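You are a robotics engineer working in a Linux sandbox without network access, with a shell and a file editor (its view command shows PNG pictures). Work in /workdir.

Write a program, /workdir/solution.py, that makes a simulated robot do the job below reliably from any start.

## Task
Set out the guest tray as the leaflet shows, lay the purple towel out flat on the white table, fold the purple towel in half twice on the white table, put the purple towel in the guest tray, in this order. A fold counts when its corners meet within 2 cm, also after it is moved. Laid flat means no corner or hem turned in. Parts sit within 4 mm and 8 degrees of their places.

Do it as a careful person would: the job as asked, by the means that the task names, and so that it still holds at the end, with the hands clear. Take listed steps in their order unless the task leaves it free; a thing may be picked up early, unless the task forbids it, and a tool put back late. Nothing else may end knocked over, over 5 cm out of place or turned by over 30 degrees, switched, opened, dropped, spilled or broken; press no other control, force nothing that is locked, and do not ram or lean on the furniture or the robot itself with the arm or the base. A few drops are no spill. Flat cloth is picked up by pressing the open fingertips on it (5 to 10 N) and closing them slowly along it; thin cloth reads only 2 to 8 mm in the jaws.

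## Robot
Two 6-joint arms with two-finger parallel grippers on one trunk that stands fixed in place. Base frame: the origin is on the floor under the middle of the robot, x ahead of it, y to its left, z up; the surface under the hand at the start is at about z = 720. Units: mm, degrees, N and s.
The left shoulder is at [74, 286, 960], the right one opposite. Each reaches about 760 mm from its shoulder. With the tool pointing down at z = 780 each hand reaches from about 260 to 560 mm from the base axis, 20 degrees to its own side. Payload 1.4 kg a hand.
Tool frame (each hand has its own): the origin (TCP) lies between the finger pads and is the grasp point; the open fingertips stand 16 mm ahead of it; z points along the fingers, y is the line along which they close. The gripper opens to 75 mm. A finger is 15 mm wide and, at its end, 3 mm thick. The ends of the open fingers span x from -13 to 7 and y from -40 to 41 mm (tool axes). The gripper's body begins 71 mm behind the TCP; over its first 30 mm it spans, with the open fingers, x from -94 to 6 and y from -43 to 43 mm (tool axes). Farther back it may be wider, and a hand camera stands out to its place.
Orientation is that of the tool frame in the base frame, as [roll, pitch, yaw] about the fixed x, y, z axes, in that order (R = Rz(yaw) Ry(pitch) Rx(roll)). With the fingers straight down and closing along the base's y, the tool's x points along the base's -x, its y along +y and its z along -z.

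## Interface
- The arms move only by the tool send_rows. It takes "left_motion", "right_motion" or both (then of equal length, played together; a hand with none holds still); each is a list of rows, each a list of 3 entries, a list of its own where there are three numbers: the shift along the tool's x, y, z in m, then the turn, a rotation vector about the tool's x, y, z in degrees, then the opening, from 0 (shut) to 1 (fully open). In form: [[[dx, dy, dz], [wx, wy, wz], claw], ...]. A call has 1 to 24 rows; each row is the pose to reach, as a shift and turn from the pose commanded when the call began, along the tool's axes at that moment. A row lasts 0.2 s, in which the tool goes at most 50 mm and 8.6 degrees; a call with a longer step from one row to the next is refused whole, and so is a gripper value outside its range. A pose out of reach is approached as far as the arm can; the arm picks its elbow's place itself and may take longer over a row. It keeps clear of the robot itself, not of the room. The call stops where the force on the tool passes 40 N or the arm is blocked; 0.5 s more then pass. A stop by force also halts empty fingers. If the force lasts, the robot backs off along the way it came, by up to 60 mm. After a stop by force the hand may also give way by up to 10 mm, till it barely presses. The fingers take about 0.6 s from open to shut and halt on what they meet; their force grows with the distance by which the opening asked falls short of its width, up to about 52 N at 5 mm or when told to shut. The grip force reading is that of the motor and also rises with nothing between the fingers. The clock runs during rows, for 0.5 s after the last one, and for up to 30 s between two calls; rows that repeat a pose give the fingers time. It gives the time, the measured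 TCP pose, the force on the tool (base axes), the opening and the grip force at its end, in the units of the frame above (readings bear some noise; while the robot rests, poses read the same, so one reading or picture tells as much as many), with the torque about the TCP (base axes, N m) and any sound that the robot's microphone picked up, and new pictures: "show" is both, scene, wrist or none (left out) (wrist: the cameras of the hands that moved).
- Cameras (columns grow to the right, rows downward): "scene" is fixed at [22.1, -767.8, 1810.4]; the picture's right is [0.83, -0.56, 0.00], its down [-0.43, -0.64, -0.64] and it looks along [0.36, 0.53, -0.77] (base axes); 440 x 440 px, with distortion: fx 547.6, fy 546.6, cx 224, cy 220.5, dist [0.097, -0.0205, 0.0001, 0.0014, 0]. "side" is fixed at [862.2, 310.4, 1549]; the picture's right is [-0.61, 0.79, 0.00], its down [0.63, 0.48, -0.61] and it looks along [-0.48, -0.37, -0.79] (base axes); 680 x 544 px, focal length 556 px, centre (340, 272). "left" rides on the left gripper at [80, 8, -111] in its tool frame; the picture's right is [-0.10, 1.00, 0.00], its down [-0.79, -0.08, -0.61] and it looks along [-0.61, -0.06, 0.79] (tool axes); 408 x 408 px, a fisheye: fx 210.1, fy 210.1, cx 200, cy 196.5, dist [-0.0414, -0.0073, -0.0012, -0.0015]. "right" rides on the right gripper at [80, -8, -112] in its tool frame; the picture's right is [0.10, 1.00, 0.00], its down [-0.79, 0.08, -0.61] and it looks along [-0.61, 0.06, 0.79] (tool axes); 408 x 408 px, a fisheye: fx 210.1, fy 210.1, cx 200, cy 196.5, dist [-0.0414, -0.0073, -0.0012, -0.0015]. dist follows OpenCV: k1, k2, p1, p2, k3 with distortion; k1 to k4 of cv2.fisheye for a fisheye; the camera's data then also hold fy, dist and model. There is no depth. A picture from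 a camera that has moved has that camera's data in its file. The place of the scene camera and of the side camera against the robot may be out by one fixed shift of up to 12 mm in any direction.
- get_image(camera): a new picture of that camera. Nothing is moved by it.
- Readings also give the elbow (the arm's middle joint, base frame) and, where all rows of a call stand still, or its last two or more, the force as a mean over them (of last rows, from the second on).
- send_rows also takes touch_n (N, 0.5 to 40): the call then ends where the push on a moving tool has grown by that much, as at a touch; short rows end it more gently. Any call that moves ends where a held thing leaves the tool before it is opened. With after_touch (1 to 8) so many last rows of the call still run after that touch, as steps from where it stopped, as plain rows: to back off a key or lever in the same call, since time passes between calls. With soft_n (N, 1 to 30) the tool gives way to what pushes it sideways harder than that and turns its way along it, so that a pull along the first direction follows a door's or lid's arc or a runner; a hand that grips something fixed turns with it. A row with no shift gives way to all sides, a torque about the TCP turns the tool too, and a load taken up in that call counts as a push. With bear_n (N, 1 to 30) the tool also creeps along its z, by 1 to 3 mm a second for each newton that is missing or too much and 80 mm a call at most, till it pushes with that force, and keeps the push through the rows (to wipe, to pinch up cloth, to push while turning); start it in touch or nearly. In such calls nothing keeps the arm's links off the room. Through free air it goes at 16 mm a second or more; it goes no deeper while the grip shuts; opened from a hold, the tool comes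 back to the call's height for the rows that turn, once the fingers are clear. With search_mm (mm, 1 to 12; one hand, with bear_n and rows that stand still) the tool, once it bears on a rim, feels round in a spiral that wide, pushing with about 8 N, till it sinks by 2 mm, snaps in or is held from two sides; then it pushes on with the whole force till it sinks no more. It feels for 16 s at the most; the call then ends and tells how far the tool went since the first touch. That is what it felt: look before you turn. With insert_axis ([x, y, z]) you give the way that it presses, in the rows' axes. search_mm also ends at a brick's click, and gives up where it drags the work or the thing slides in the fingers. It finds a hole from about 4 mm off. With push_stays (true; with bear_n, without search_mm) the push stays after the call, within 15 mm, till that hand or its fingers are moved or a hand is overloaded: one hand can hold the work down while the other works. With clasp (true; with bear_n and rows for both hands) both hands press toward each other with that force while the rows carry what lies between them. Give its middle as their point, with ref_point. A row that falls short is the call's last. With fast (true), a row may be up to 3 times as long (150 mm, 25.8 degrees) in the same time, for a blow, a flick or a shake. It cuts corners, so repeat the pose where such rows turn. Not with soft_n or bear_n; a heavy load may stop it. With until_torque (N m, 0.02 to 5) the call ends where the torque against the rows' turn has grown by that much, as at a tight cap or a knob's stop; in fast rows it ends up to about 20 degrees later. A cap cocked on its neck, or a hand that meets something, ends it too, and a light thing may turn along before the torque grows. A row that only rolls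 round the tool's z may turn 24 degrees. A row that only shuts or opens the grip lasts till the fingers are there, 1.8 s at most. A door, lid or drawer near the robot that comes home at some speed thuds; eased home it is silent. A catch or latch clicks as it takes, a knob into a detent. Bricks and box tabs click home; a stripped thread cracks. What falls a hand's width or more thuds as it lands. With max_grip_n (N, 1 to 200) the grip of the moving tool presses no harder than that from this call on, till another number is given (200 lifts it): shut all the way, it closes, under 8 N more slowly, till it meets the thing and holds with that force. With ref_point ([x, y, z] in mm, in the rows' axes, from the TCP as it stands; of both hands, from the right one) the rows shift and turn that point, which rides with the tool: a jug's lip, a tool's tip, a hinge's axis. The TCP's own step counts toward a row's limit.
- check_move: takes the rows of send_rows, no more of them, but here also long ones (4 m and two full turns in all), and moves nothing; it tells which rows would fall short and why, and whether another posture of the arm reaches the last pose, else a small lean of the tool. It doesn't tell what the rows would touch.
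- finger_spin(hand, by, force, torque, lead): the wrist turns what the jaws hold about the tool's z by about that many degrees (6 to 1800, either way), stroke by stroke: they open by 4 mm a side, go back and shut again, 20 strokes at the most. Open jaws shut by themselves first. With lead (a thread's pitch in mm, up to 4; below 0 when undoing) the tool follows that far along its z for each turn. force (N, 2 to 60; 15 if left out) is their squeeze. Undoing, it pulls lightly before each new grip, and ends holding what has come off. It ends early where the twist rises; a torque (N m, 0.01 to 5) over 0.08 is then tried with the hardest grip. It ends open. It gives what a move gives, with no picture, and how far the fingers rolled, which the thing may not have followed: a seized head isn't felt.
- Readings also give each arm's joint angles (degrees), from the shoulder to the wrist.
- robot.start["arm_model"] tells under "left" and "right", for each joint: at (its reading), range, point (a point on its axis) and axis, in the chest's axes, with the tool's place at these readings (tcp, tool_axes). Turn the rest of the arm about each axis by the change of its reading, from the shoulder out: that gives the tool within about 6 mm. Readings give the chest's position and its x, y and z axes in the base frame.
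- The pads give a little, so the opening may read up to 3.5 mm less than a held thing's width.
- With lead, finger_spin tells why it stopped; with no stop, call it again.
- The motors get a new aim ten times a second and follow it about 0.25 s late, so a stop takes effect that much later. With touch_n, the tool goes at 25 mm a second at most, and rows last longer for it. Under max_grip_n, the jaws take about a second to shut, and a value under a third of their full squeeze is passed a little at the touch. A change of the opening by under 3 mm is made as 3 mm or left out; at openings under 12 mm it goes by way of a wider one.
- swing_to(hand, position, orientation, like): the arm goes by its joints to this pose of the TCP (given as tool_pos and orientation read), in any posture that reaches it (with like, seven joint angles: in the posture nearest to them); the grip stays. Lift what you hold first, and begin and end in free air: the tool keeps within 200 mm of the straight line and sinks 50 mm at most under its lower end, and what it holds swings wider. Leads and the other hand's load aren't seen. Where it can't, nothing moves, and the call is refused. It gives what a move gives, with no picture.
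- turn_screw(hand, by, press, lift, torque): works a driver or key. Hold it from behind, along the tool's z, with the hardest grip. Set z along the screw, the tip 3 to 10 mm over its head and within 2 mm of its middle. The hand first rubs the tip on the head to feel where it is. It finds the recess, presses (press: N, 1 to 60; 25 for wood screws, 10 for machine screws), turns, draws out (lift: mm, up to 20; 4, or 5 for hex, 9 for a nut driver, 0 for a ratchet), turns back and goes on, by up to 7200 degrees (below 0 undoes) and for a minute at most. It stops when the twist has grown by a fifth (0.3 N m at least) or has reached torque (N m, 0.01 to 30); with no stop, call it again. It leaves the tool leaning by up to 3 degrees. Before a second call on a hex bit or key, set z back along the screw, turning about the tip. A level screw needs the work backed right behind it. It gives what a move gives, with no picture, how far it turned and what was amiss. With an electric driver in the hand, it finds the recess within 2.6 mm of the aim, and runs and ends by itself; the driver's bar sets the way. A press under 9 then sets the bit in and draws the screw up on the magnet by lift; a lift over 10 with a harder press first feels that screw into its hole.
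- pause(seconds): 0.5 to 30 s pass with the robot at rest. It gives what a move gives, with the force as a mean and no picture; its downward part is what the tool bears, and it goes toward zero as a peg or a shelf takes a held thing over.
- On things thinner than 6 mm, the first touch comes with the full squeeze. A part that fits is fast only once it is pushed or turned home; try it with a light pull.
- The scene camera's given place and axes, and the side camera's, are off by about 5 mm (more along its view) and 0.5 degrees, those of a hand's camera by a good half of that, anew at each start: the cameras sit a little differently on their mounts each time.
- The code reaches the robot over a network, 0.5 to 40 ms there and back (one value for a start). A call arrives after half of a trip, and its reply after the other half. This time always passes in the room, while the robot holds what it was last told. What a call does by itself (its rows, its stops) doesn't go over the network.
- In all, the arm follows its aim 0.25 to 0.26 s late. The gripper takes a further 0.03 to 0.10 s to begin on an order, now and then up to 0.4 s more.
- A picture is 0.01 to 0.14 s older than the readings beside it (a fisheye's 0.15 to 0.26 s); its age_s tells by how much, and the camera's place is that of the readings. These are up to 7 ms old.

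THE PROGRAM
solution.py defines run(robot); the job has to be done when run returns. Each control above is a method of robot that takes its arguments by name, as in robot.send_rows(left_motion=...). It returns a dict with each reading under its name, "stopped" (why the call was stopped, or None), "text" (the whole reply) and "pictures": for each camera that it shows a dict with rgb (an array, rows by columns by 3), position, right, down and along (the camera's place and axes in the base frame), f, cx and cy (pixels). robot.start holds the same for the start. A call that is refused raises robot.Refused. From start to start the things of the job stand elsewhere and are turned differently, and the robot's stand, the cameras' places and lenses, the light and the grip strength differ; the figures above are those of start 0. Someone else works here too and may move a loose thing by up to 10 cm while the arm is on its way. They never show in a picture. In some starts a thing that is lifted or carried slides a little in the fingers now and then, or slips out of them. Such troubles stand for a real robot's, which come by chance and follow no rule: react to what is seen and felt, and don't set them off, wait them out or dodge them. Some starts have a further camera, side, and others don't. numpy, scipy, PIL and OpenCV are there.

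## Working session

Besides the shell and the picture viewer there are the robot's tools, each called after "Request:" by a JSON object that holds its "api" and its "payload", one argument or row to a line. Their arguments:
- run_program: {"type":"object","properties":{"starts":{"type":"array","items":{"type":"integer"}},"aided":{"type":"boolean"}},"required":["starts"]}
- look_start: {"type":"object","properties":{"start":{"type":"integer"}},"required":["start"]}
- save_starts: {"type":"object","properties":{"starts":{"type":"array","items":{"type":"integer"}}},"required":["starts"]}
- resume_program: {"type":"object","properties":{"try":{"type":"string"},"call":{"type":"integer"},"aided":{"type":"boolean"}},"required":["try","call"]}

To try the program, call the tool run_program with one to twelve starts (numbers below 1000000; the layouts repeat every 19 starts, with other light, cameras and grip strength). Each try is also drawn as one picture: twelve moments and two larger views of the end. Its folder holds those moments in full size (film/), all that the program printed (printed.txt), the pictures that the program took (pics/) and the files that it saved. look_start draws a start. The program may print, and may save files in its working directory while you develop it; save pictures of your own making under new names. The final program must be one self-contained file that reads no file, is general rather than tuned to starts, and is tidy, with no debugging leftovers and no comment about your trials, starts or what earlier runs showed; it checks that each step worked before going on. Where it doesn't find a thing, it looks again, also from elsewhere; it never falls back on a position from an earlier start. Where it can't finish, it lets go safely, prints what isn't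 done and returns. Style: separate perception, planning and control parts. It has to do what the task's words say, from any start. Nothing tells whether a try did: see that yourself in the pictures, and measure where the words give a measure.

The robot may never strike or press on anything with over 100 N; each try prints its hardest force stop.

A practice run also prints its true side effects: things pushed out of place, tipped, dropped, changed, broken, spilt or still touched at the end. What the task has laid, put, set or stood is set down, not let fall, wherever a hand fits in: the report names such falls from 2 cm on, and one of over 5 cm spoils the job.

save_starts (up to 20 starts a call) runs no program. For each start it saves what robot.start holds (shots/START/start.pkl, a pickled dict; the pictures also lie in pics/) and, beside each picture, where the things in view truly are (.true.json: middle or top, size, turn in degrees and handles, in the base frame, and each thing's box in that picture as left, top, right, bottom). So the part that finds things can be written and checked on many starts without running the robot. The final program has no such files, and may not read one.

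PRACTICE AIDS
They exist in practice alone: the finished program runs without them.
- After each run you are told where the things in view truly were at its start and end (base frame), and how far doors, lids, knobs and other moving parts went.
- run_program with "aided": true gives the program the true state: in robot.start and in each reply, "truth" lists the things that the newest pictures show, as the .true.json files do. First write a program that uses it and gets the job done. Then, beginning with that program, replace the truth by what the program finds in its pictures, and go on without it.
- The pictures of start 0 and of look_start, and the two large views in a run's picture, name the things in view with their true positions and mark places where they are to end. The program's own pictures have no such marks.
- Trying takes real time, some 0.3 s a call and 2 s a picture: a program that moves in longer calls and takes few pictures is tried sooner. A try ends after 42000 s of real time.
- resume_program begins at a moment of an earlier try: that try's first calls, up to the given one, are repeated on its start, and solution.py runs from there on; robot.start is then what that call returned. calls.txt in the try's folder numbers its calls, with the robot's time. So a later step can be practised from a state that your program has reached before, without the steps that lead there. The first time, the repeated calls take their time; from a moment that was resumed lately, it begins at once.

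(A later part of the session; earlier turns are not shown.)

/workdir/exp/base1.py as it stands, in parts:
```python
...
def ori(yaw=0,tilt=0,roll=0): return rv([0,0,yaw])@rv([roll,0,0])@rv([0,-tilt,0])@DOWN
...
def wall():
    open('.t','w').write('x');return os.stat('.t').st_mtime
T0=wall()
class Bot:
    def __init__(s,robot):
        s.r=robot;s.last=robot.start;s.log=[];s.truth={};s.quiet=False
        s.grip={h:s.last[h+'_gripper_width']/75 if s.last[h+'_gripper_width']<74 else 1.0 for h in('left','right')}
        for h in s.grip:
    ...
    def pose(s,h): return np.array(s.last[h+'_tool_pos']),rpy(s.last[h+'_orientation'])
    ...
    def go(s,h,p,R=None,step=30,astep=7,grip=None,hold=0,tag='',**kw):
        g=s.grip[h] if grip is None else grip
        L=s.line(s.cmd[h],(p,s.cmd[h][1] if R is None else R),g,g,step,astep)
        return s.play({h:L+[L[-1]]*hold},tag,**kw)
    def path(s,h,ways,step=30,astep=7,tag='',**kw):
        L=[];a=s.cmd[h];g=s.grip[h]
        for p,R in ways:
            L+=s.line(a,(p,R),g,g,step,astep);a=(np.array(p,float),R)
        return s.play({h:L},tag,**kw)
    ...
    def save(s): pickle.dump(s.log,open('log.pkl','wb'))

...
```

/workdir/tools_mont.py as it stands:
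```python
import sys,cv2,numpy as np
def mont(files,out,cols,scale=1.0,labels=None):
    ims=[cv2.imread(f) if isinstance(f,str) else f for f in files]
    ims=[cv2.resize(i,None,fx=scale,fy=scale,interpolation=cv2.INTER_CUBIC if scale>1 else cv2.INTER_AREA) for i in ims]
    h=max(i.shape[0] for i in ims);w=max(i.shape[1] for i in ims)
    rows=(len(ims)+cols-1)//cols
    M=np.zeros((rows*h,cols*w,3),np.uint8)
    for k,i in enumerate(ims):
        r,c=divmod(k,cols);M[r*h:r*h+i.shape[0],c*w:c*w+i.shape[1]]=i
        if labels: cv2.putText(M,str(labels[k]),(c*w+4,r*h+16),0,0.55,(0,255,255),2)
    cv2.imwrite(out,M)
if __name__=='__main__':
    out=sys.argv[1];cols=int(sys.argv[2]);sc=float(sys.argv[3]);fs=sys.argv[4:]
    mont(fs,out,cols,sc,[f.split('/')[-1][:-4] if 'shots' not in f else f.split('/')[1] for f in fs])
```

View /workdir/tmp/a.png

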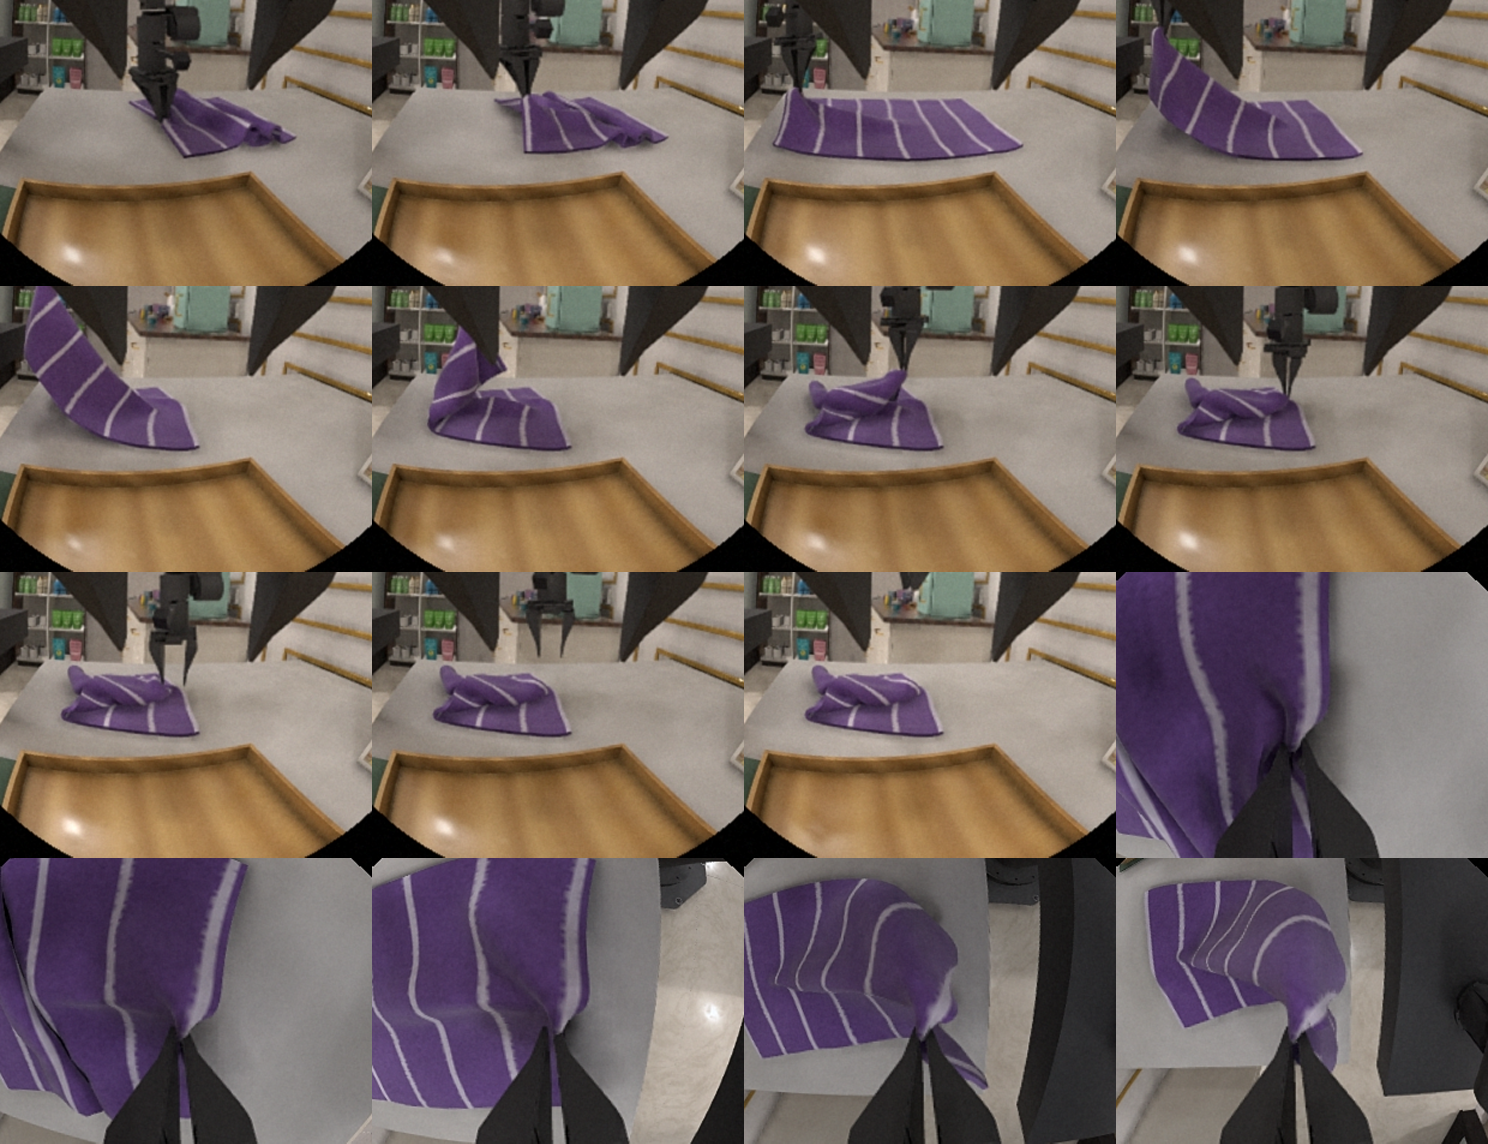

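```bash
cd /workdir
python3 - <<'E'
s=open('exp/base1.py').read()
s=s.replace("T0=wall()","T0=wall()\n_f=open('out.txt','w')\nimport builtins\ndef print(*a): builtins.print(*a,file=_f,flush=True)\nSTART=int(os.getcwd().split('start')[-1].split('_')[0]) if 'start' in os.getcwd() else 0")
open('exp/base1.py','w').write(s)
E
cat > exp/e4.py <<'E'
import sys;sys.path.insert(0,'/workdir/exp')
from base1 import *
def run(robot):
    b=Bot(robot);rng=np.random.default_rng(START)
    T=np.array(b.truth['bamboo guest tray']['centre'][:2])
    try:
        b.go('left',[320,330,950],ori(0,5))
        h='right'
        b.go(h,[330,-330,950],ori(0,5))
        for k,(dx,dy,z,yaw,tilt) in enumerate([(0,-60,950,0,5),(60,0,950,0,15),(60,-130,900,0,10),(-70,-150,870,0,0),(-60,-60,800,0,0),(-20,-60,790,0,0),(30,-60,790,0,0),(80,-60,800,0,10),(80,-60,850,40,0),(20,-70,850,80,0),(-40,-70,850,80,0),(-40,-70,850,20,0),(-40,-70,850,-40,0),(20,-70,850,-85,0),(60,0,850,-50,0),(40,60,800,0,0),(40,100,820,30,25),(40,170,820,45,35),(-60,140,800,40,15),(-60,40,900,0,0),(0,-60,950,0,5),(60,-200,880,0,0),(-50,-200,880,0,0),(0,-60,950,0,5)]):
            x=max(T[0]+dx,290)
            b.go(h,[x,T[1]+dy,z],ori(yaw,tilt),hold=1,show='wrist',grip=[1,1,0.5,0][k%4],tag='cal')
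        b.go(h,[300,-400,950],ori(0,5),grip=1)
        h='left'
        for k,(x,dy,z,yaw,tilt) in enumerate([(330,300,950,0,5),(400,200,950,-20,15),(400,150,850,-20,15),(400,100,800,-30,25),(330,180,790,-30,0),(280,230,780,0,0),(280,330,800,30,0),(300,330,820,80,0),(400,300,830,80,0),(450,300,830,40,0),(450,250,830,-40,0),(400,250,830,-90,0),(300,250,830,-90,0),(300,400,850,0,0),(480,400,850,0,10),(500,300,900,0,25),(330,300,950,0,5)]):
            b.go(h,[x,T[1]+dy,z],ori(yaw,tilt),hold=1,show='wrist',grip=[1,1,0.5,0][k%4],tag='cal')
    finally: b.save()
E
cp exp/e4.py solution.py
```

```text
(no output)
```

Request:
{"api": "run_program", "payload": {
  "starts": [0,2,5,7],
  "aided": true
}}

```text
start 0: the program ran to its end; ended at 81 s after 44 calls; force stops 0; side effects: none; picture: runs/005_start0/film.png
truly, at the start (base frame, mm): small shampoo bottle middle [465.0, -385.0, 770.0], turned -83.0 degrees; small conditioner bottle middle [530.0, -315.0, 770.0], turned -84.0 degrees; small body wash bottle middle [530.0, -385.0, 770.0], turned -97.0 degrees; small lotion bottle middle [465.0, -315.0, 770.0], turned -97.0 degrees; china soap dish middle [375.0, -323.0, 736.0], turned -88.0 degrees; guest soap middle [290.0, -395.0, 739.0], turned -92.0 degrees; cotton pad jar middle [387.0, -403.0, 756.0], turned -90.0 degrees; wooden jar lid middle [278.0, -320.0, 737.0], turned -88.0 degrees; purple towel middle [584.0, 277.0, 733.0], its own corners [[713.0, 147.0, 727.0], [669.0, 414.0, 723.0], [427.0, 391.0, 725.0], [495.0, 143.0, 723.0]], 53% lying open; white table top [615.0, -260.0, 720.0], turned -90.0 degrees; guest tray top [405.0, -55.0, 734.0], turned -90.0 degrees; green work board middle [395.0, -190.0, 724.0], turned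 -90.0 degrees; bamboo guest tray middle [405.0, -112.0, 741.0], turned -90.0 degrees; guest tray leaflet middle [755.0, -262.0, 853.0], turned -97.0 degrees
truly, at the end (base frame, mm): small shampoo bottle middle [465.0, -385.0, 770.0], turned -83.0 degrees; small conditioner bottle middle [530.0, -315.0, 770.0], turned -84.0 degrees; small body wash bottle middle [530.0, -385.0, 770.0], turned -97.0 degrees; small lotion bottle middle [465.0, -315.0, 770.0], turned -97.0 degrees; china soap dish middle [375.0, -323.0, 736.0], turned -88.0 degrees; guest soap middle [290.0, -395.0, 739.0], turned -92.0 degrees; cotton pad jar middle [387.0, -403.0, 756.0], turned -90.0 degrees; wooden jar lid middle [278.0, -320.0, 737.0], turned -88.0 degrees; purple towel middle [584.0, 277.0, 733.0], its own corners [[713.0, 147.0, 727.0], [669.0, 414.0, 723.0], [427.0, 391.0, 725.0], [495.0, 143.0, 723.0]], 53% lying open; white table top [615.0, -260.0, 720.0], turned -90.0 degrees; guest tray top [405.0, -55.0, 734.0], turned -90.0 degrees; green work board middle [395.0, -190.0, 724.0], turned -90.0 degrees; bamboo guest tray middle [405.0, -112.0, 741.0], turned -90.0 degrees

start 2: the program ran to its end; ended at 83 s after 44 calls; force stops 0; side effects: none; picture: runs/005_start2/film.png
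truly, at the start (base frame, mm): small shampoo bottle middle [415.0, -435.0, 770.0], turned -83.0 degrees; small conditioner bottle middle [488.0, -356.0, 770.0], turned -94.0 degrees; small body wash bottle middle [480.0, -435.0, 770.0], turned -97.0 degrees; small lotion bottle middle [415.0, -365.0, 770.0], turned -97.0 degrees; china soap dish middle [325.0, -373.0, 736.0], turned -88.0 degrees; guest soap middle [240.0, -445.0, 739.0], turned -92.0 degrees; cotton pad jar middle [354.0, -460.0, 756.0], turned -68.0 degrees; wooden jar lid middle [228.0, -370.0, 737.0], turned -88.0 degrees; purple towel middle [569.0, 234.0, 733.0], its own corners [[618.0, 57.0, 727.0], [711.0, 312.0, 723.0], [489.0, 411.0, 725.0], [426.0, 160.0, 723.0]], 54% lying open; white table top [565.0, -310.0, 720.0], turned -90.0 degrees; guest tray top [355.0, -105.0, 734.0], turned -90.0 degrees; bamboo guest tray middle [355.0, -162.0, 741.0], turned -90.0 degrees; green work board middle [345.0, -240.0, 724.0], turned -90.0 degrees
truly, at the end (base frame, mm): small shampoo bottle middle [415.0, -435.0, 770.0], turned -83.0 degrees; small conditioner bottle middle [488.0, -356.0, 770.0], turned -94.0 degrees; small body wash bottle middle [480.0, -435.0, 770.0], turned -97.0 degrees; small lotion bottle middle [415.0, -365.0, 770.0], turned -97.0 degrees; china soap dish middle [325.0, -373.0, 736.0], turned -88.0 degrees; guest soap middle [240.0, -445.0, 739.0], turned -92.0 degrees; cotton pad jar middle [354.0, -460.0, 756.0], turned -68.0 degrees; wooden jar lid middle [228.0, -370.0, 737.0], turned -88.0 degrees; purple towel middle [569.0, 234.0, 733.0], its own corners [[618.0, 57.0, 727.0], [711.0, 312.0, 723.0], [489.0, 411.0, 725.0], [426.0, 160.0, 723.0]], 54%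 lying open; white table top [565.0, -310.0, 720.0], turned -90.0 degrees; guest tray top [355.0, -105.0, 734.0], turned -90.0 degrees; green work board middle [345.0, -240.0, 724.0], turned -90.0 degrees; bamboo guest tray middle [355.0, -162.0, 741.0], turned -90.0 degrees; guest tray leaflet middle [666.0, -341.0, 853.0], turned -91.0 degrees

start 5: the program ran to its end; ended at 81 s after 44 calls; force stops 0; side effects: none; picture: runs/005_start5/film.png
truly, at the start (base frame, mm): small shampoo bottle middle [412.0, -472.0, 770.0], turned -106.0 degrees; small conditioner bottle middle [480.0, -415.0, 770.0], turned -84.0 degrees; small body wash bottle middle [480.0, -485.0, 770.0], turned -97.0 degrees; small lotion bottle middle [415.0, -415.0, 770.0], turned -97.0 degrees; china soap dish middle [325.0, -423.0, 736.0], turned -88.0 degrees; guest soap middle [240.0, -495.0, 739.0], turned -92.0 degrees; cotton pad jar middle [337.0, -503.0, 756.0], turned -90.0 degrees; wooden jar lid middle [228.0, -420.0, 737.0], turned -88.0 degrees; purple towel middle [529.0, 171.0, 733.0], its own corners [[549.0, -11.0, 727.0], [681.0, 226.0, 723.0], [477.0, 358.0, 725.0], [376.0, 121.0, 723.0]], 54% lying open; white table top [565.0, -360.0, 720.0], turned -90.0 degrees; guest tray top [355.0, -155.0, 734.0], turned -90.0 degrees; green work board middle [345.0, -290.0, 724.0], turned -90.0 degrees; bamboo guest tray middle [355.0, -212.0, 741.0], turned -90.0 degrees; guest tray leaflet middle [673.0, -268.0, 853.0], turned -99.0 degrees
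truly, at the end (base frame, mm): small shampoo bottle middle [412.0, -472.0, 770.0], turned -106.0 degrees; small conditioner bottle middle [480.0, -415.0, 770.0], turned -84.0 degrees; small body wash bottle middle [480.0, -485.0, 770.0], turned -97.0 degrees; small lotion bottle middle [415.0, -415.0, 770.0], turned -97.0 degrees; china soap dish middle [325.0, -423.0, 736.0], turned -88.0 degrees; guest soap middle [240.0, -495.0, 739.0], turned -92.0 degrees; cotton pad jar middle [337.0, -503.0, 756.0], turned -90.0 degrees; wooden jar lid middle [228.0, -420.0, 737.0], turned -88.0 degrees; purple towel middle [529.0, 171.0, 733.0], its own corners [[549.0, -11.0, 727.0], [681.0, 226.0, 723.0], [477.0, 358.0, 725.0], [376.0, 121.0, 723.0]], 54% lying open; white table top [565.0, -360.0, 720.0], turned -90.0 degrees; guest tray top [355.0, -155.0, 734.0], turned -90.0 degrees; green work board middle [345.0, -290.0, 724.0], turned -90.0 degrees; bamboo guest tray middle [355.0, -212.0, 741.0], turned -90.0 degrees; guest tray leaflet middle [673.0, -268.0, 853.0], turned -99.0 degrees

start 7: the program ran to its end; ended at 82 s after 44 calls; force stops 0; side effects: none; picture: runs/005_start7/film.png
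truly, at the start (base frame, mm): small shampoo bottle middle [402.0, -365.0, 770.0], turned -173.0 degrees; small conditioner bottle middle [480.0, -265.0, 770.0], turned -84.0 degrees; small body wash bottle middle [480.0, -335.0, 770.0], turned -97.0 degrees; small lotion bottle middle [415.0, -265.0, 770.0], turned -97.0 degrees; china soap dish middle [325.0, -273.0, 736.0], turned -88.0 degrees; guest soap middle [240.0, -345.0, 739.0], turned -92.0 degrees; cotton pad jar middle [337.0, -353.0, 756.0], turned -90.0 degrees; wooden jar lid middle [228.0, -270.0, 737.0], turned -88.0 degrees; purple towel middle [464.0, 329.0, 733.0], its own corners [[498.0, 149.0, 727.0], [612.0, 396.0, 723.0], [398.0, 512.0, 725.0], [316.0, 268.0, 723.0]], 54% lying open; white table top [565.0, -210.0, 720.0], turned -90.0 degrees; guest tray top [355.0, -5.0, 734.0], turned -90.0 degrees; bamboo guest tray middle [355.0, -62.0, 741.0], turned -90.0 degrees; green work board middle [345.0, -140.0, 724.0], turned -90.0 degrees
truly, at the end (base frame, mm): small shampoo bottle middle [402.0, -365.0, 770.0], turned -173.0 degrees; small conditioner bottle middle [480.0, -265.0, 770.0], turned -84.0 degrees; small body wash bottle middle [480.0, -335.0, 770.0], turned -97.0 degrees; small lotion bottle middle [415.0, -265.0, 770.0], turned -97.0 degrees; china soap dish middle [325.0, -273.0, 736.0], turned -88.0 degrees; guest soap middle [240.0, -345.0, 739.0], turned -92.0 degrees; cotton pad jar middle [337.0, -353.0, 756.0], turned -90.0 degrees; wooden jar lid middle [228.0, -270.0, 737.0], turned -88.0 degrees; purple towel middle [464.0, 329.0, 733.0], its own corners [[498.0, 149.0, 727.0], [612.0, 396.0, 723.0], [398.0, 512.0, 725.0], [316.0, 268.0, 723.0]], 54%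 lying open; white table top [565.0, -210.0, 720.0], turned -90.0 degrees; guest tray top [355.0, -5.0, 734.0], turned -90.0 degrees; green work board middle [345.0, -140.0, 724.0], turned -90.0 degrees; bamboo guest tray middle [355.0, -62.0, 741.0], turned -90.0 degrees; guest tray leaflet middle [671.0, -221.0, 853.0], turned -104.0 degrees
```

```bash
cd /workdir; awk '{print $4,$8}' runs/005_start0/out.txt | tail -1; grep -c . runs/005_start0/out.txt; grep -h "lag \[0. 0. 0.\]\|stopped\|short" runs/005_start*/out.txt | cut -c1-170; python3 - <<'E'
import pickle,cv2
from tools_mont import mont
L=pickle.load(open('runs/005_start0/log.pkl','rb'))
P=[r['pictures']['right']['rgb'][...,::-1] for t,r in L if t=='cal' and 'right' in r['pictures']]
mont([P[4][20:250,60:350],P[5][20:250,60:350],P[10][20:250,60:350],P[7][20:250,60:350]],'tmp/a.png',2,3)
E
```

```text
44 321
44
```

View /workdir/tmp/a.png

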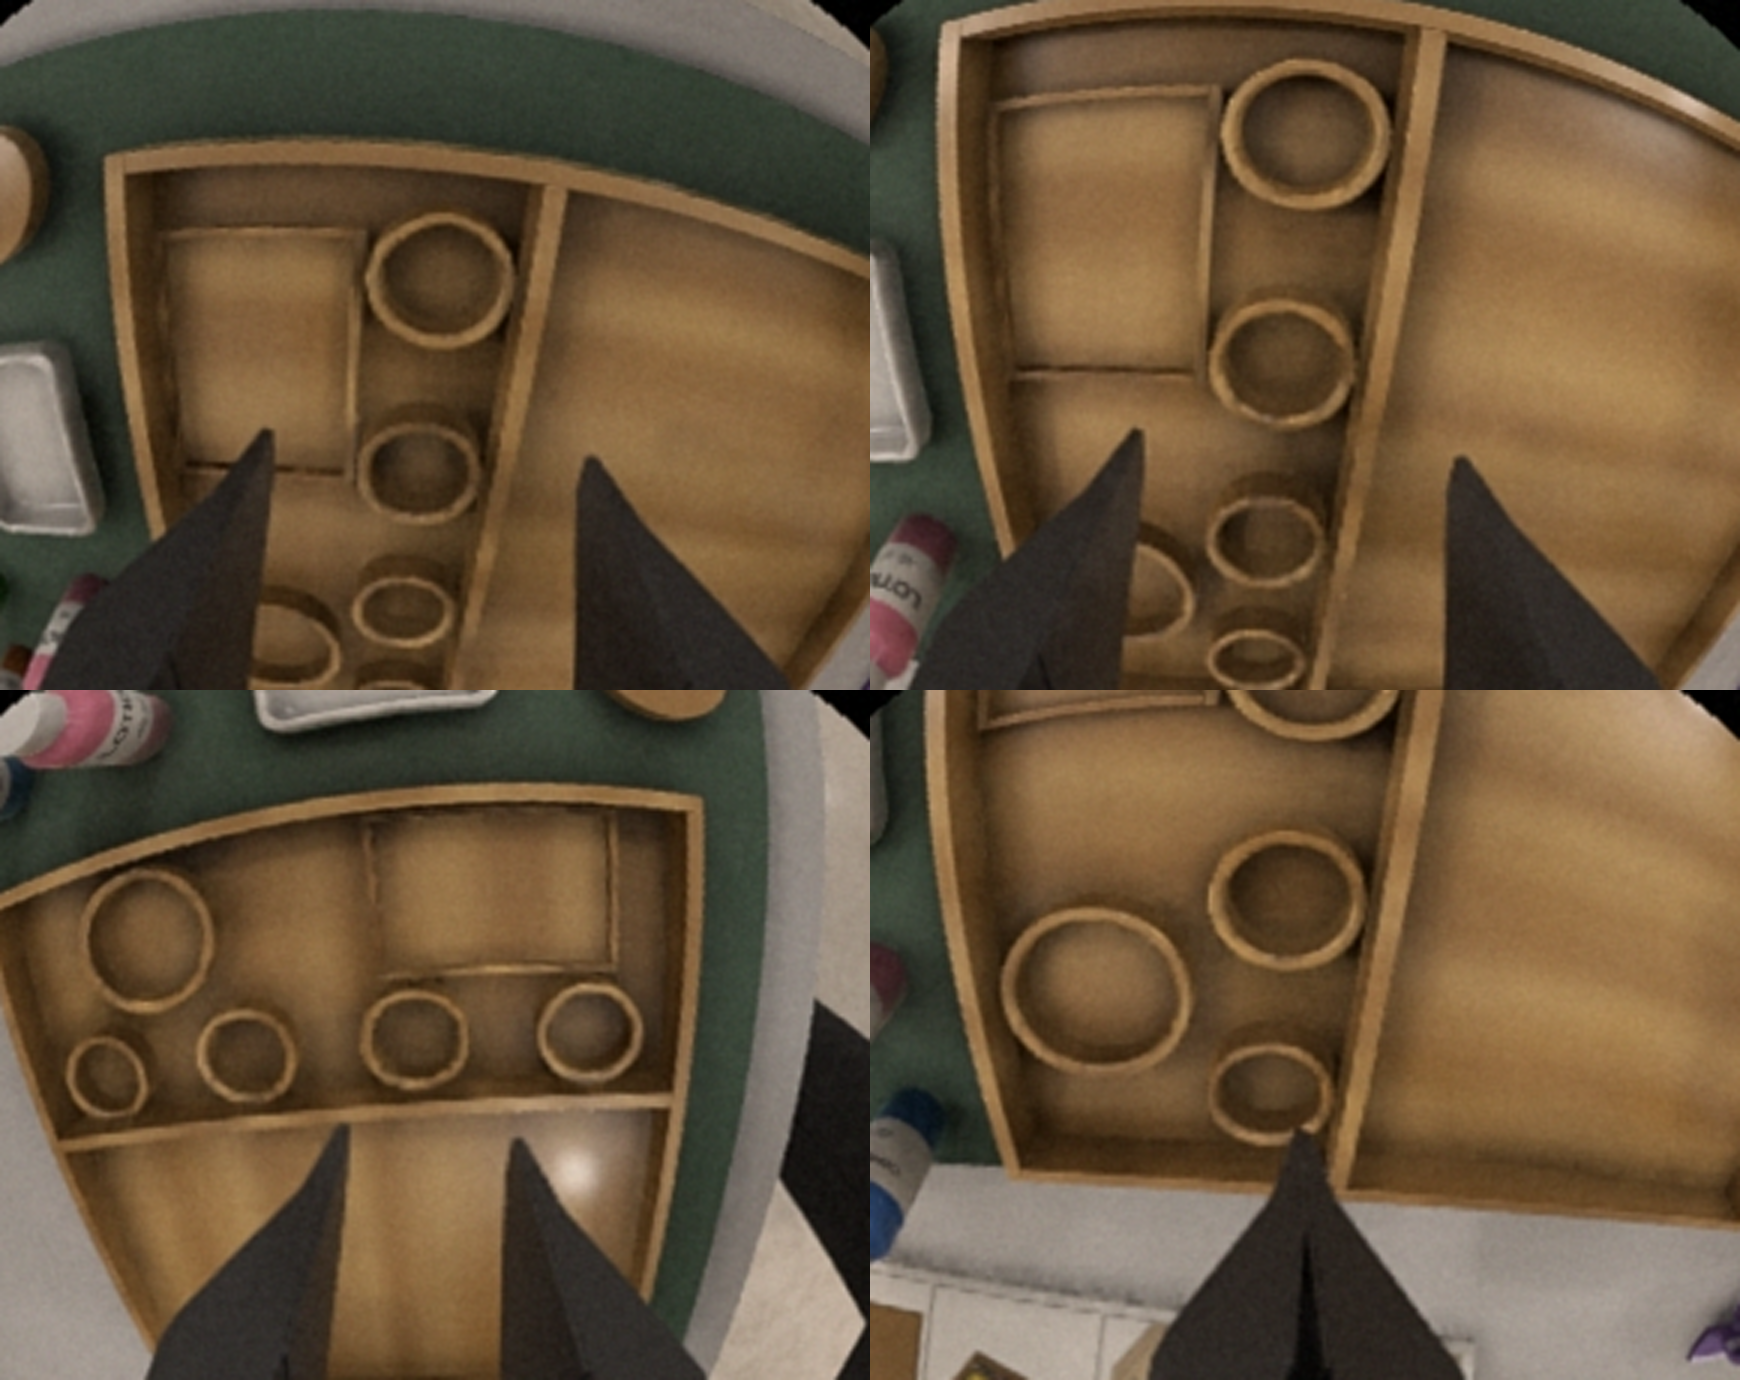

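```bash
cd /workdir; mkdir -p src; cat > src/a_geometry.py <<'E'
import math

import cv2
import numpy as np
from scipy import ndimage, optimize
from scipy.spatial.transform import Rotation

# =============================================================================
# Geometry
# =============================================================================

UP = np.array([0.0, 0.0, 1.0])
FINGERS_DOWN = np.diag([-1.0, 1.0, -1.0])


def vec(*values):
    return np.array(values, float)


def norm(v):
    return float(np.linalg.norm(v))


def unit(v):
    return np.asarray(v, float) / max(norm(v), 1e-9)


def at_height(xy, z):
    return vec(xy[0], xy[1], z)


def heading(v):
    return math.degrees(math.atan2(v[1], v[0]))


def direction(degrees):
    return vec(math.cos(math.radians(degrees)), math.sin(math.radians(degrees)))


def wrap(degrees, period=360.0):
    return (degrees + period / 2) % period - period / 2


def turn(rotation_vector):
    """Rotation matrix of a rotation vector in degrees."""
    return cv2.Rodrigues(np.radians(np.asarray(rotation_vector, float)))[0]


def turn_vector(matrix):
    return Rotation.from_matrix(matrix).as_rotvec(degrees=True)


def hand_axes(yaw=0.0, lean=0.0, towards=None):
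    """Fingers down, turned by yaw, their tips then swung by lean to the heading `towards`."""
    way = direction(yaw if towards is None else towards)
    return turn(vec(way[1], -way[0], 0.0) * lean) @ turn([0, 0, yaw]) @ FINGERS_DOWN


class Pose:
    """A rigid frame: place p in mm and axes R as columns."""

    def __init__(self, p=(0.0, 0.0, 0.0), R=None):
        self.p = np.array(p, float)
        self.R = np.eye(3) if R is None else np.array(R, float)

    def __matmul__(self, other):
        return Pose(self.p + self.R @ other.p, self.R @ other.R)

    def inverse(self):
        return Pose(-self.R.T @ self.p, self.R.T)

    def outward(self, points):
        return np.asarray(points, float) @ self.R.T + self.p

    def inward(self, points):
        return (np.asarray(points, float) - self.p) @ self.R

    def shifted(self, shift):
        return Pose(self.p + shift, self.R)

    def nudged(self, step):
        """Shifted by step[:3] and turned about its own origin by step[3:], in outer axes."""
        return Pose(self.p + step[:3], turn(step[3:]) @ self.R)

    def step_to(self, other):
        return np.r_[other.p - self.p, turn_vector(other.R @ self.R.T)]

    def blend(self, other, share):
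        return self.nudged(self.step_to(other) * share)

    @property
    def yaw(self):
        return heading(self.R[:, 0])
E
cat > exp/trk.py <<'E'
import sys;sys.path.insert(0,'/workdir/src')
from a_geometry import *
import pickle
np.set_printoptions(precision=2,suppress=True,linewidth=200)
class View:
    def __init__(s,pic):
        s.rgb=np.asarray(pic['rgb']);s.f=vec(pic['f'],pic.get('fy',pic['f']));s.c=vec(pic['cx'],pic['cy']);s.k=np.array(pic['dist'])
        U,_,Vt=np.linalg.svd(np.array([pic['right'],pic['down'],pic['along']]).T)
        s.read=Pose(pic['position'],U@Vt);s.pose=s.read
        s.im=s.rgb.astype(np.float32)
    def lens(s,Q):
        r=np.hypot(Q[...,0],Q[...,1])+1e-9;t=np.arctan2(r,Q[...,2]);t2=np.minimum(t*t,2.0);k=s.k
        d=t*(1+t2*(k[0]+t2*(k[1]+t2*(k[2]+t2*k[3]))))
        return Q[...,:2]*(d/r)[...,None]*s.f+s.c
    def project(s,P,pose=None): return s.lens((pose or s.pose).inward(P))
    def sight(s,uv):
        q=(np.asarray(uv,float)-s.c)/s.f;d=np.linalg.norm(q,axis=-1)+1e-9;t=d.copy();k=s.k
        for _ in range(8):
            t2=np.minimum(t*t,2.0);t=d/(1+t2*(k[0]+t2*(k[1]+t2*(k[2]+t2*k[3]))))
        return np.concatenate([q*(np.sin(t)/d)[...,None],np.cos(t)[...,None]],-1)
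    def on_plane(s,uv,z):
        d=s.sight(uv)@s.pose.R.T
        return s.pose.p+d*((z-s.pose.p[2])/np.minimum(d[...,2],-1e-3))[...,None]
def sample(im,uv):
    sh=uv.shape[:-1];m=uv.reshape(-1,1,2).astype(np.float32) if uv.ndim!=3 else uv.astype(np.float32)
    if m.shape[0]>30000: m=uv.reshape(-1,2);return np.concatenate([sample(im,m[i:i+30000]) for i in range(0,len(m),30000)]).reshape(sh+im.shape[2:])
    return cv2.remap(im,m,None,cv2.INTER_LINEAR,borderMode=cv2.BORDER_REPLICATE).reshape(sh+im.shape[2:])
def load(run,tag=None):
    out=[]
    for t,r in pickle.load(open(f'/workdir/runs/{run}/log.pkl','rb')):
        if tag and t!=tag: continue
        for h in('left','right'):
            if h in r['pictures']:
                v=View(r['pictures'][h]);v.hand=h;v.r=r;v.tool=Pose(r[h+'_tool_pos'],Rotation.from_euler('xyz',r[h+'_orientation'],degrees=True).as_matrix());v.w=r[h+'_gripper_width'];v.q=np.array(r[h+'_joint angles']);out.append(v)
    return out
E
cat > t3.py <<'E'
import sys;sys.path.insert(0,'exp')
from trk import *
from tools_mont import mont
ims=[]
for run in('005_start0','005_start2','005_start5','005_start7'):
  V=load(run,'cal')
  for h in('right','left'):
    W=[v for v in V if v.hand==h]
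    m=W[0].tool.inverse()@W[0].read;print(run,h,m.p,turn_vector(m.R))
    for w in (75,37,0):
        S=np.array([v.im.mean(2) for v in W if abs(v.w-w)<3]);M=np.percentile(S,90,axis=0)
        if run=='005_start0': ims.append(cv2.cvtColor(np.clip(M*1.5,0,255).astype(np.uint8),cv2.COLOR_GRAY2BGR));
        # tips: topmost dark px
        D=(M<75);D[:140]=0;D[:,:110]=0;D[:,300:]=0;D=ndimage.binary_opening(D);n,lab=cv2.connectedComponents(D.astype(np.uint8));D=lab==lab[330,200]
        tips=[]
        for sl in ([slice(0,205),slice(205,408)] if w else [slice(0,408)]):
            E=np.zeros_like(D);E[:,sl]=D[:,sl];ys,xs=np.nonzero(E);y=ys.min();tips.append((xs[ys<=y+1].mean(),y))
        d=W[0].sight(np.array(tips))@m.R.T;P=m.p+d*((16-m.p[2])/d[:,2])[:,None]
        print('   ',w,np.array(tips).ravel(),P[:,:2].ravel())
mont(ims,'tmp/a.png',3,1.3)
E
python3 t3.py
```

```text
005_start0 right [  79.09   -7.11 -111.49] [-30.6  -27.61  80.97]
    75 [148. 163. 257. 173.] [  7.02 -36.51   6.69  41.98]
    37 [174.  165.  232.5 170. ] [  6.81 -17.92   6.95  23.4 ]
    0 [203.5 167. ] [7.12 2.69]
005_start0 left [  80.5     7.46 -111.75] [-28.46 -31.36  91.64]
    75 [143.5 175.  255.  166. ] [  5.82 -41.4    5.66  39.64]
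    37 [168. 173. 229. 168.] [  5.39 -22.82   5.36  20.75]
    0 [198.5 170. ] [ 5.62 -0.82]
005_start2 right [  78.61   -6.52 -111.54] [-30.64 -27.7   81.14]
    75 [142.5 165.  249.  174. ] [  4.55 -40.24   4.26  36.62]
    37 [167.  167.  224.5 171. ] [  4.15 -22.42   4.7   18.29]
    0 [195.5 168. ] [ 5.06 -2.36]
005_start2 left [  80.71    7.34 -111.77] [-28.49 -31.36  91.8 ]
    75 [146.5 173.  256.  163. ] [  7.56 -38.88   8.16  40.12]
    37 [171.  170.  230.5 165. ] [  7.89 -20.41   7.85  21.69]
    0 [201. 168.] [7.27 0.9 ]
005_start5 right [  81.32   -7.81 -111.8 ] [-30.54 -27.74  81.09]
    75 [148.5 166.  254.  175. ] [  6.59 -37.35   6.56  39.18]
    37 [173.5 168.  230.  172. ] [  6.32 -19.28   6.98  20.93]
    0 [202.5 169. ] [7.37 1.14]
005_start5 left [  79.3     7.73 -111.58] [-28.41 -31.39  91.72]
    75 [150.  179.  259.5 170. ] [  0.84 -37.1    1.01  43.25]
    37 [175.5 176.  234.  171. ] [  1.29 -17.69   1.54  24.38]
    0 [204.5 173. ] [1.71 3.28]
005_start7 right [  78.06   -6.73 -111.42] [-30.58 -27.65  81.02]
    75 [143.5 167.  256.  176. ] [  2.53 -39.68   3.01  42.1 ]
    37 [169.5 169.  230.5 174. ] [  2.3  -20.74   2.46  22.81]
    0 [200.5 171. ] [2.66 1.19]
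005_start7 left [  80.7     7.64 -112.07] [-28.38 -31.35  91.74]
    75 [139.  176.  250.5 167. ] [  5.68 -45.18   5.21  36.41]
    37 [164.  174.  223.5 169. ] [  5.14 -25.92   5.05  16.86]
    0 [193. 171.] [ 5.4  -4.77]
```

View /workdir/tmp/a.png

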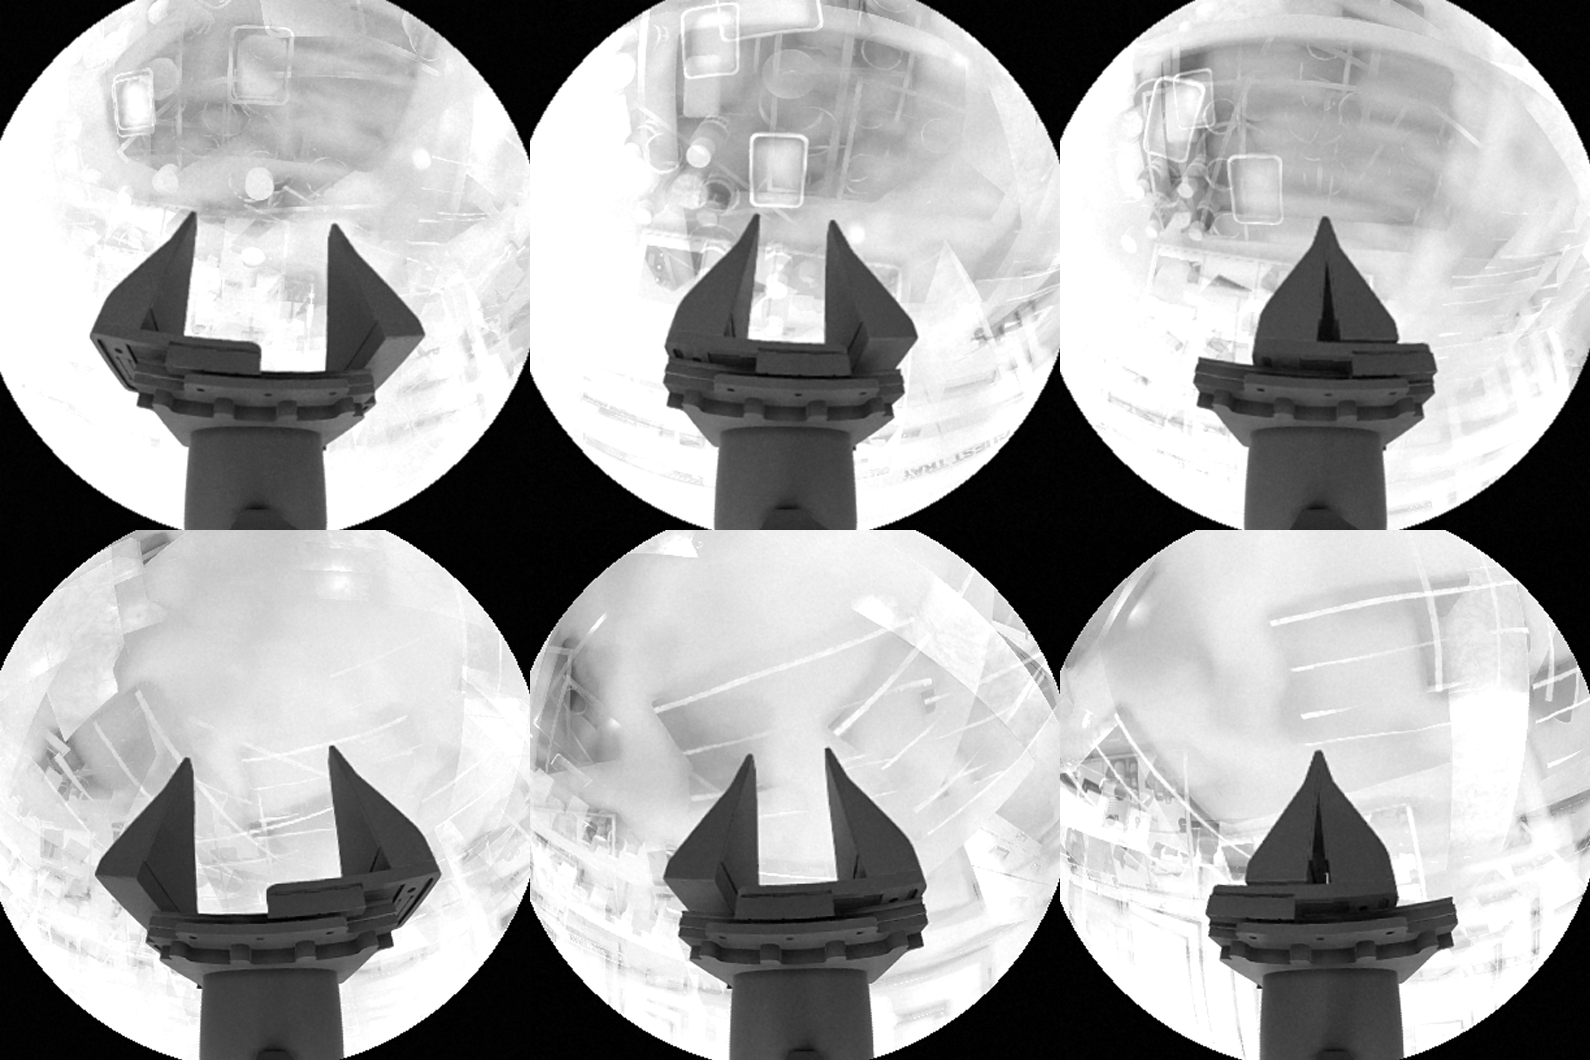

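```bash
cd /workdir; cat >> exp/trk.py <<'E'
GEO=dict(rx0=-96.,rx1=-32.,rx2=32.,rx3=96.,ry=-62.,rr=19.,rz=746.,jx=70.,jy=-115.,jr=27.5,jz=744.,div=-36.,bx=-10.,by=-78.)
def model(G=GEO):
    P=[];N=[];W=[];K=[]
    def seg(a,b,z,w,k,n=None,step=6):
        a=vec(*a);b=vec(*b);m=int(norm(b-a)/step);d=unit(b-a)
        for t in (np.arange(m)+.5)/m: P.append([*(a+(b-a)*t),z]);N.append([d[1],-d[0],0]);W.append(w);K.append(k)
    def ring(c,r,z,k):
        for a in np.arange(0,360,12): d=direction(a);P.append([*(vec(*c)+d*r),z]);N.append([*d,0]);W.append(1.5);K.append(k)
    seg((-131,-145),(-131,145),754,3,0);seg((131,-145),(131,145),754,3,1);seg((-126,-150),(126,-150),754,3,2);seg((-126,150),(126,150),754,3,3);seg((-126,G['div']),(126,G['div']),754,3,4)
    for i in range(4): ring((G[f'rx{i}'],G['ry']),G['rr'],G['rz'],5+i)
    ring((G['jx'],G['jy']),G['jr'],G['jz'],9)
    x,y=G['bx'],G['by'];c=[(x-165,y-240),(x+165,y-240),(x+165,y+240),(x-165,y+240)]
    for i in range(4): seg(c[i],c[(i+1)%4],728,0,10+i,step=10)
    return map(np.array,(P,N,W,K))
def prep(v):
    if hasattr(v,'F'): return
    im=v.im;hsv=cv2.cvtColor(cv2.GaussianBlur(v.rgb,(0,0),1),cv2.COLOR_RGB2HSV).astype(float);H,S,Vv=hsv[...,0]*2,hsv[...,1]/255,hsv[...,2]
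    v.wood=((H>18)&(H<46)&(S>0.36)&(Vv>45)).astype(np.float32);v.green=((H>85)&(H<185)&(S>0.12)&(Vv>30)&(Vv<140)).astype(np.float32)
    v.F=im[...,0]-0.7*im[...,2];v.L=im.mean(2)
    dark=((Vv<72)&(S<0.22)).astype(np.uint8)
    n,lab=cv2.connectedComponents(cv2.morphologyEx(dark,cv2.MORPH_OPEN,np.ones((3,3))));hand=lab==lab[360,200]
    yy,xx=np.mgrid[:408,:408];out=np.hypot(xx-v.c[0],yy-v.c[1])>208
    v.bad=cv2.dilate((hand|out).astype(np.uint8),np.ones((5,5))).astype(np.float32);v.bad[:3]=v.bad[-3:]=1;v.bad[:,:3]=v.bad[:,-3:]=1
def jac(v,P,pose):
    uv=v.project(P,pose);J=np.stack([(v.project(P,pose.nudged(np.eye(6)[i]*.1))-uv)/.1 for i in range(6)],-1);return uv,J
def measure(v,P,N,W,pose,rng):
    uv=v.project(P,pose);T=np.cross(N,UP);t=v.project(P+T,pose)-uv;t/=np.linalg.norm(t,axis=1)[:,None]+1e-9
    n=np.c_[t[:,1],-t[:,0]];s=np.sum((v.project(P+N,pose)-uv)*n,1);n*=np.sign(s)[:,None];s=np.abs(s)
    d=np.arange(-rng,rng+.01,.25);base=uv[:,None]+n[:,None]*d[None,:,None]
    w=np.maximum(W*s,0.9)
    def at(im,off): return sum(sample(im,base+(n*off[:,None]+t*k)[:,None]) for k in(-1,0,1))/3
    a=at(v.F,w-.8)-at(v.F,w+.9);b=at(v.F,-w+.8)-at(v.F,-w-.9)
    stripe=2*np.sqrt(np.maximum(a+3,0)*np.maximum(b+3,0))-6
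    o=np.ones(len(P));edge=(at(v.L,o)-at(v.L,-o))*.4*(at(v.green,-3*o)>.3)
    sc=np.where((W>0)[:,None],stripe*(sample(v.wood,base)>.3),edge)
    sc=np.minimum(sc,60)*np.exp(-.5*(d/(rng*1.2))**2) if rng>3 else sc
    k=sc.argmax(1);i=np.arange(len(P));best=sc[i,k]
    ok=(best>5)&(k>0)&(k<len(d)-1)&(sample(v.bad,uv)<.1)&(sample(v.bad,base[i,k])<.1)&(pose.inward(P)[:,2]>20)
    return n,d[k],ok,sample(v.bad,uv)<.1
def fine(v,P,N,W,pose,ranges=(10,7,5,3,2,2),sig=vec(30,30,30,5,5,5)):
    p0=pose
    for rng in ranges:
        n,d,ok,vis=measure(v,P,N,W,pose,rng);uv,J=jac(v,P,pose);A=np.einsum('ni,nij->nj',n,J)[ok];r=d[ok];x=np.zeros(6);off=p0.step_to(pose)
        w0=np.where(W[ok]>0,1,.3)
        for c in(rng,rng/2,rng/4,rng/5):
            w=w0/(1+((r-A@x)/c)**2)**2;H=A.T@(A*w[:,None])+np.diag(1/sig**2);x=np.linalg.solve(H,A.T@(w*r)-off/sig**2)
        pose=pose.nudged(x)
    res=r-A@x;return pose,dict(n=int((abs(res)<.7).sum()),vis=int(vis.sum()),rms=float(np.sqrt(np.mean(res[abs(res)<1]**2))),H=H,ok=ok,res=res,A=A)
def coarse(v,T,pose):
    g=np.stack(np.meshgrid(np.arange(-215,200,10.),np.arange(-360,210,10.)),-1).reshape(-1,2)
    tray=(abs(g[:,0])<134)&(abs(g[:,1])<153);board=(abs(g[:,0]+10)<165)&(abs(g[:,1]+78)<240)&~tray
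    P=np.c_[g+T,np.where(tray,750,np.where(board,728,720))];p0=pose
    for sg in(10,5,2.5):
        ok=cv2.GaussianBlur(1-v.bad,(0,0),sg)+1e-3
        Wd=cv2.GaussianBlur(v.wood*(1-v.bad),(0,0),sg)/ok;Gr=cv2.GaussianBlur(v.green*(1-v.bad),(0,0),sg)/ok
        vis=sample(v.bad,v.project(P,pose))<.1
        def f(x):
            uv=v.project(P[vis],p0.nudged(x));return np.r_[sample(Wd,uv)-tray[vis],sample(Gr,uv)-board[vis],x/vec(15,15,10,5,5,5)]
        x=p0.step_to(pose)
        for it in range(6):
            r=f(x);J=np.stack([(f(x+e)-f(x-e))/2/e.sum() for e in np.diag([2,2,2,.5,.5,.5])],1);x=x-np.linalg.solve(J.T@J,J.T@r)
        pose=p0.nudged(x)
    return pose
def draw(v,P,pose,sc=2,col=(0,255,255)):
    im=cv2.resize(v.rgb[...,::-1],None,fx=sc,fy=sc,interpolation=cv2.INTER_CUBIC)
    for u in v.project(P,pose): cv2.circle(im,(int((u[0]+.5)*sc),int((u[1]+.5)*sc)),1,col,-1)
    return im
E
cat > t4.py <<'E'
import sys;sys.path.insert(0,'exp')
from trk import *
from tools_mont import mont
V=load('005_start0','cal');T=vec(405,-112);P,N,W,K=model();P=P+[*T,0];m=(K<5)|(K>9);ims=[]
for i in(0,5,7,10):
    v=V[i];prep(v);c=coarse(v,T,v.read);v.pose,q=fine(v,P[m],N[m],W[m],c);print(v.read.step_to(c),v.read.step_to(v.pose),q['n'],q['vis'],q['rms'])
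    g=np.stack(np.meshgrid(-np.arange(-160,0,.4)-160,-np.arange(-140,140,.4)),-1)[...,::-1]
    im=sample(v.rgb,v.project(np.concatenate([g+T,np.full(g.shape[:2]+(1,),746.)],-1)))[...,::-1].copy()
    for p in P[(K>4)&(K<10)]: cv2.circle(im,(int((-(p[1]-T[1]))/.4),int((140-(p[0]-T[0]))/.4)),1,(0,255,255),-1)
    ims.append(im)
mont(ims,'tmp/a.png',4,1)
E
python3 t4.py
```

```text
[19.45 14.98 -9.36 -1.87  0.61 -0.59] [-5.06  0.58 -0.71  0.37 -2.7  -0.61] 239 324 0.19017351561608853
[12.94 25.01 -6.71 -5.42  0.77  2.13] [ 1.18  2.55 16.73  2.56 -1.93 -0.92] 80 267 0.2554861192915809
[10.87 25.24  1.01 -5.12  3.59 -1.53] [ 5.6  13.42  9.18 -1.67  1.3  -2.53] 72 195 0.27022882769891265
[-25.73  24.82  -0.54  -3.91  -4.07  -1.11] [-3.27  2.67  0.87  0.89 -2.25 -0.67] 184 250 0.22411308719205097
```

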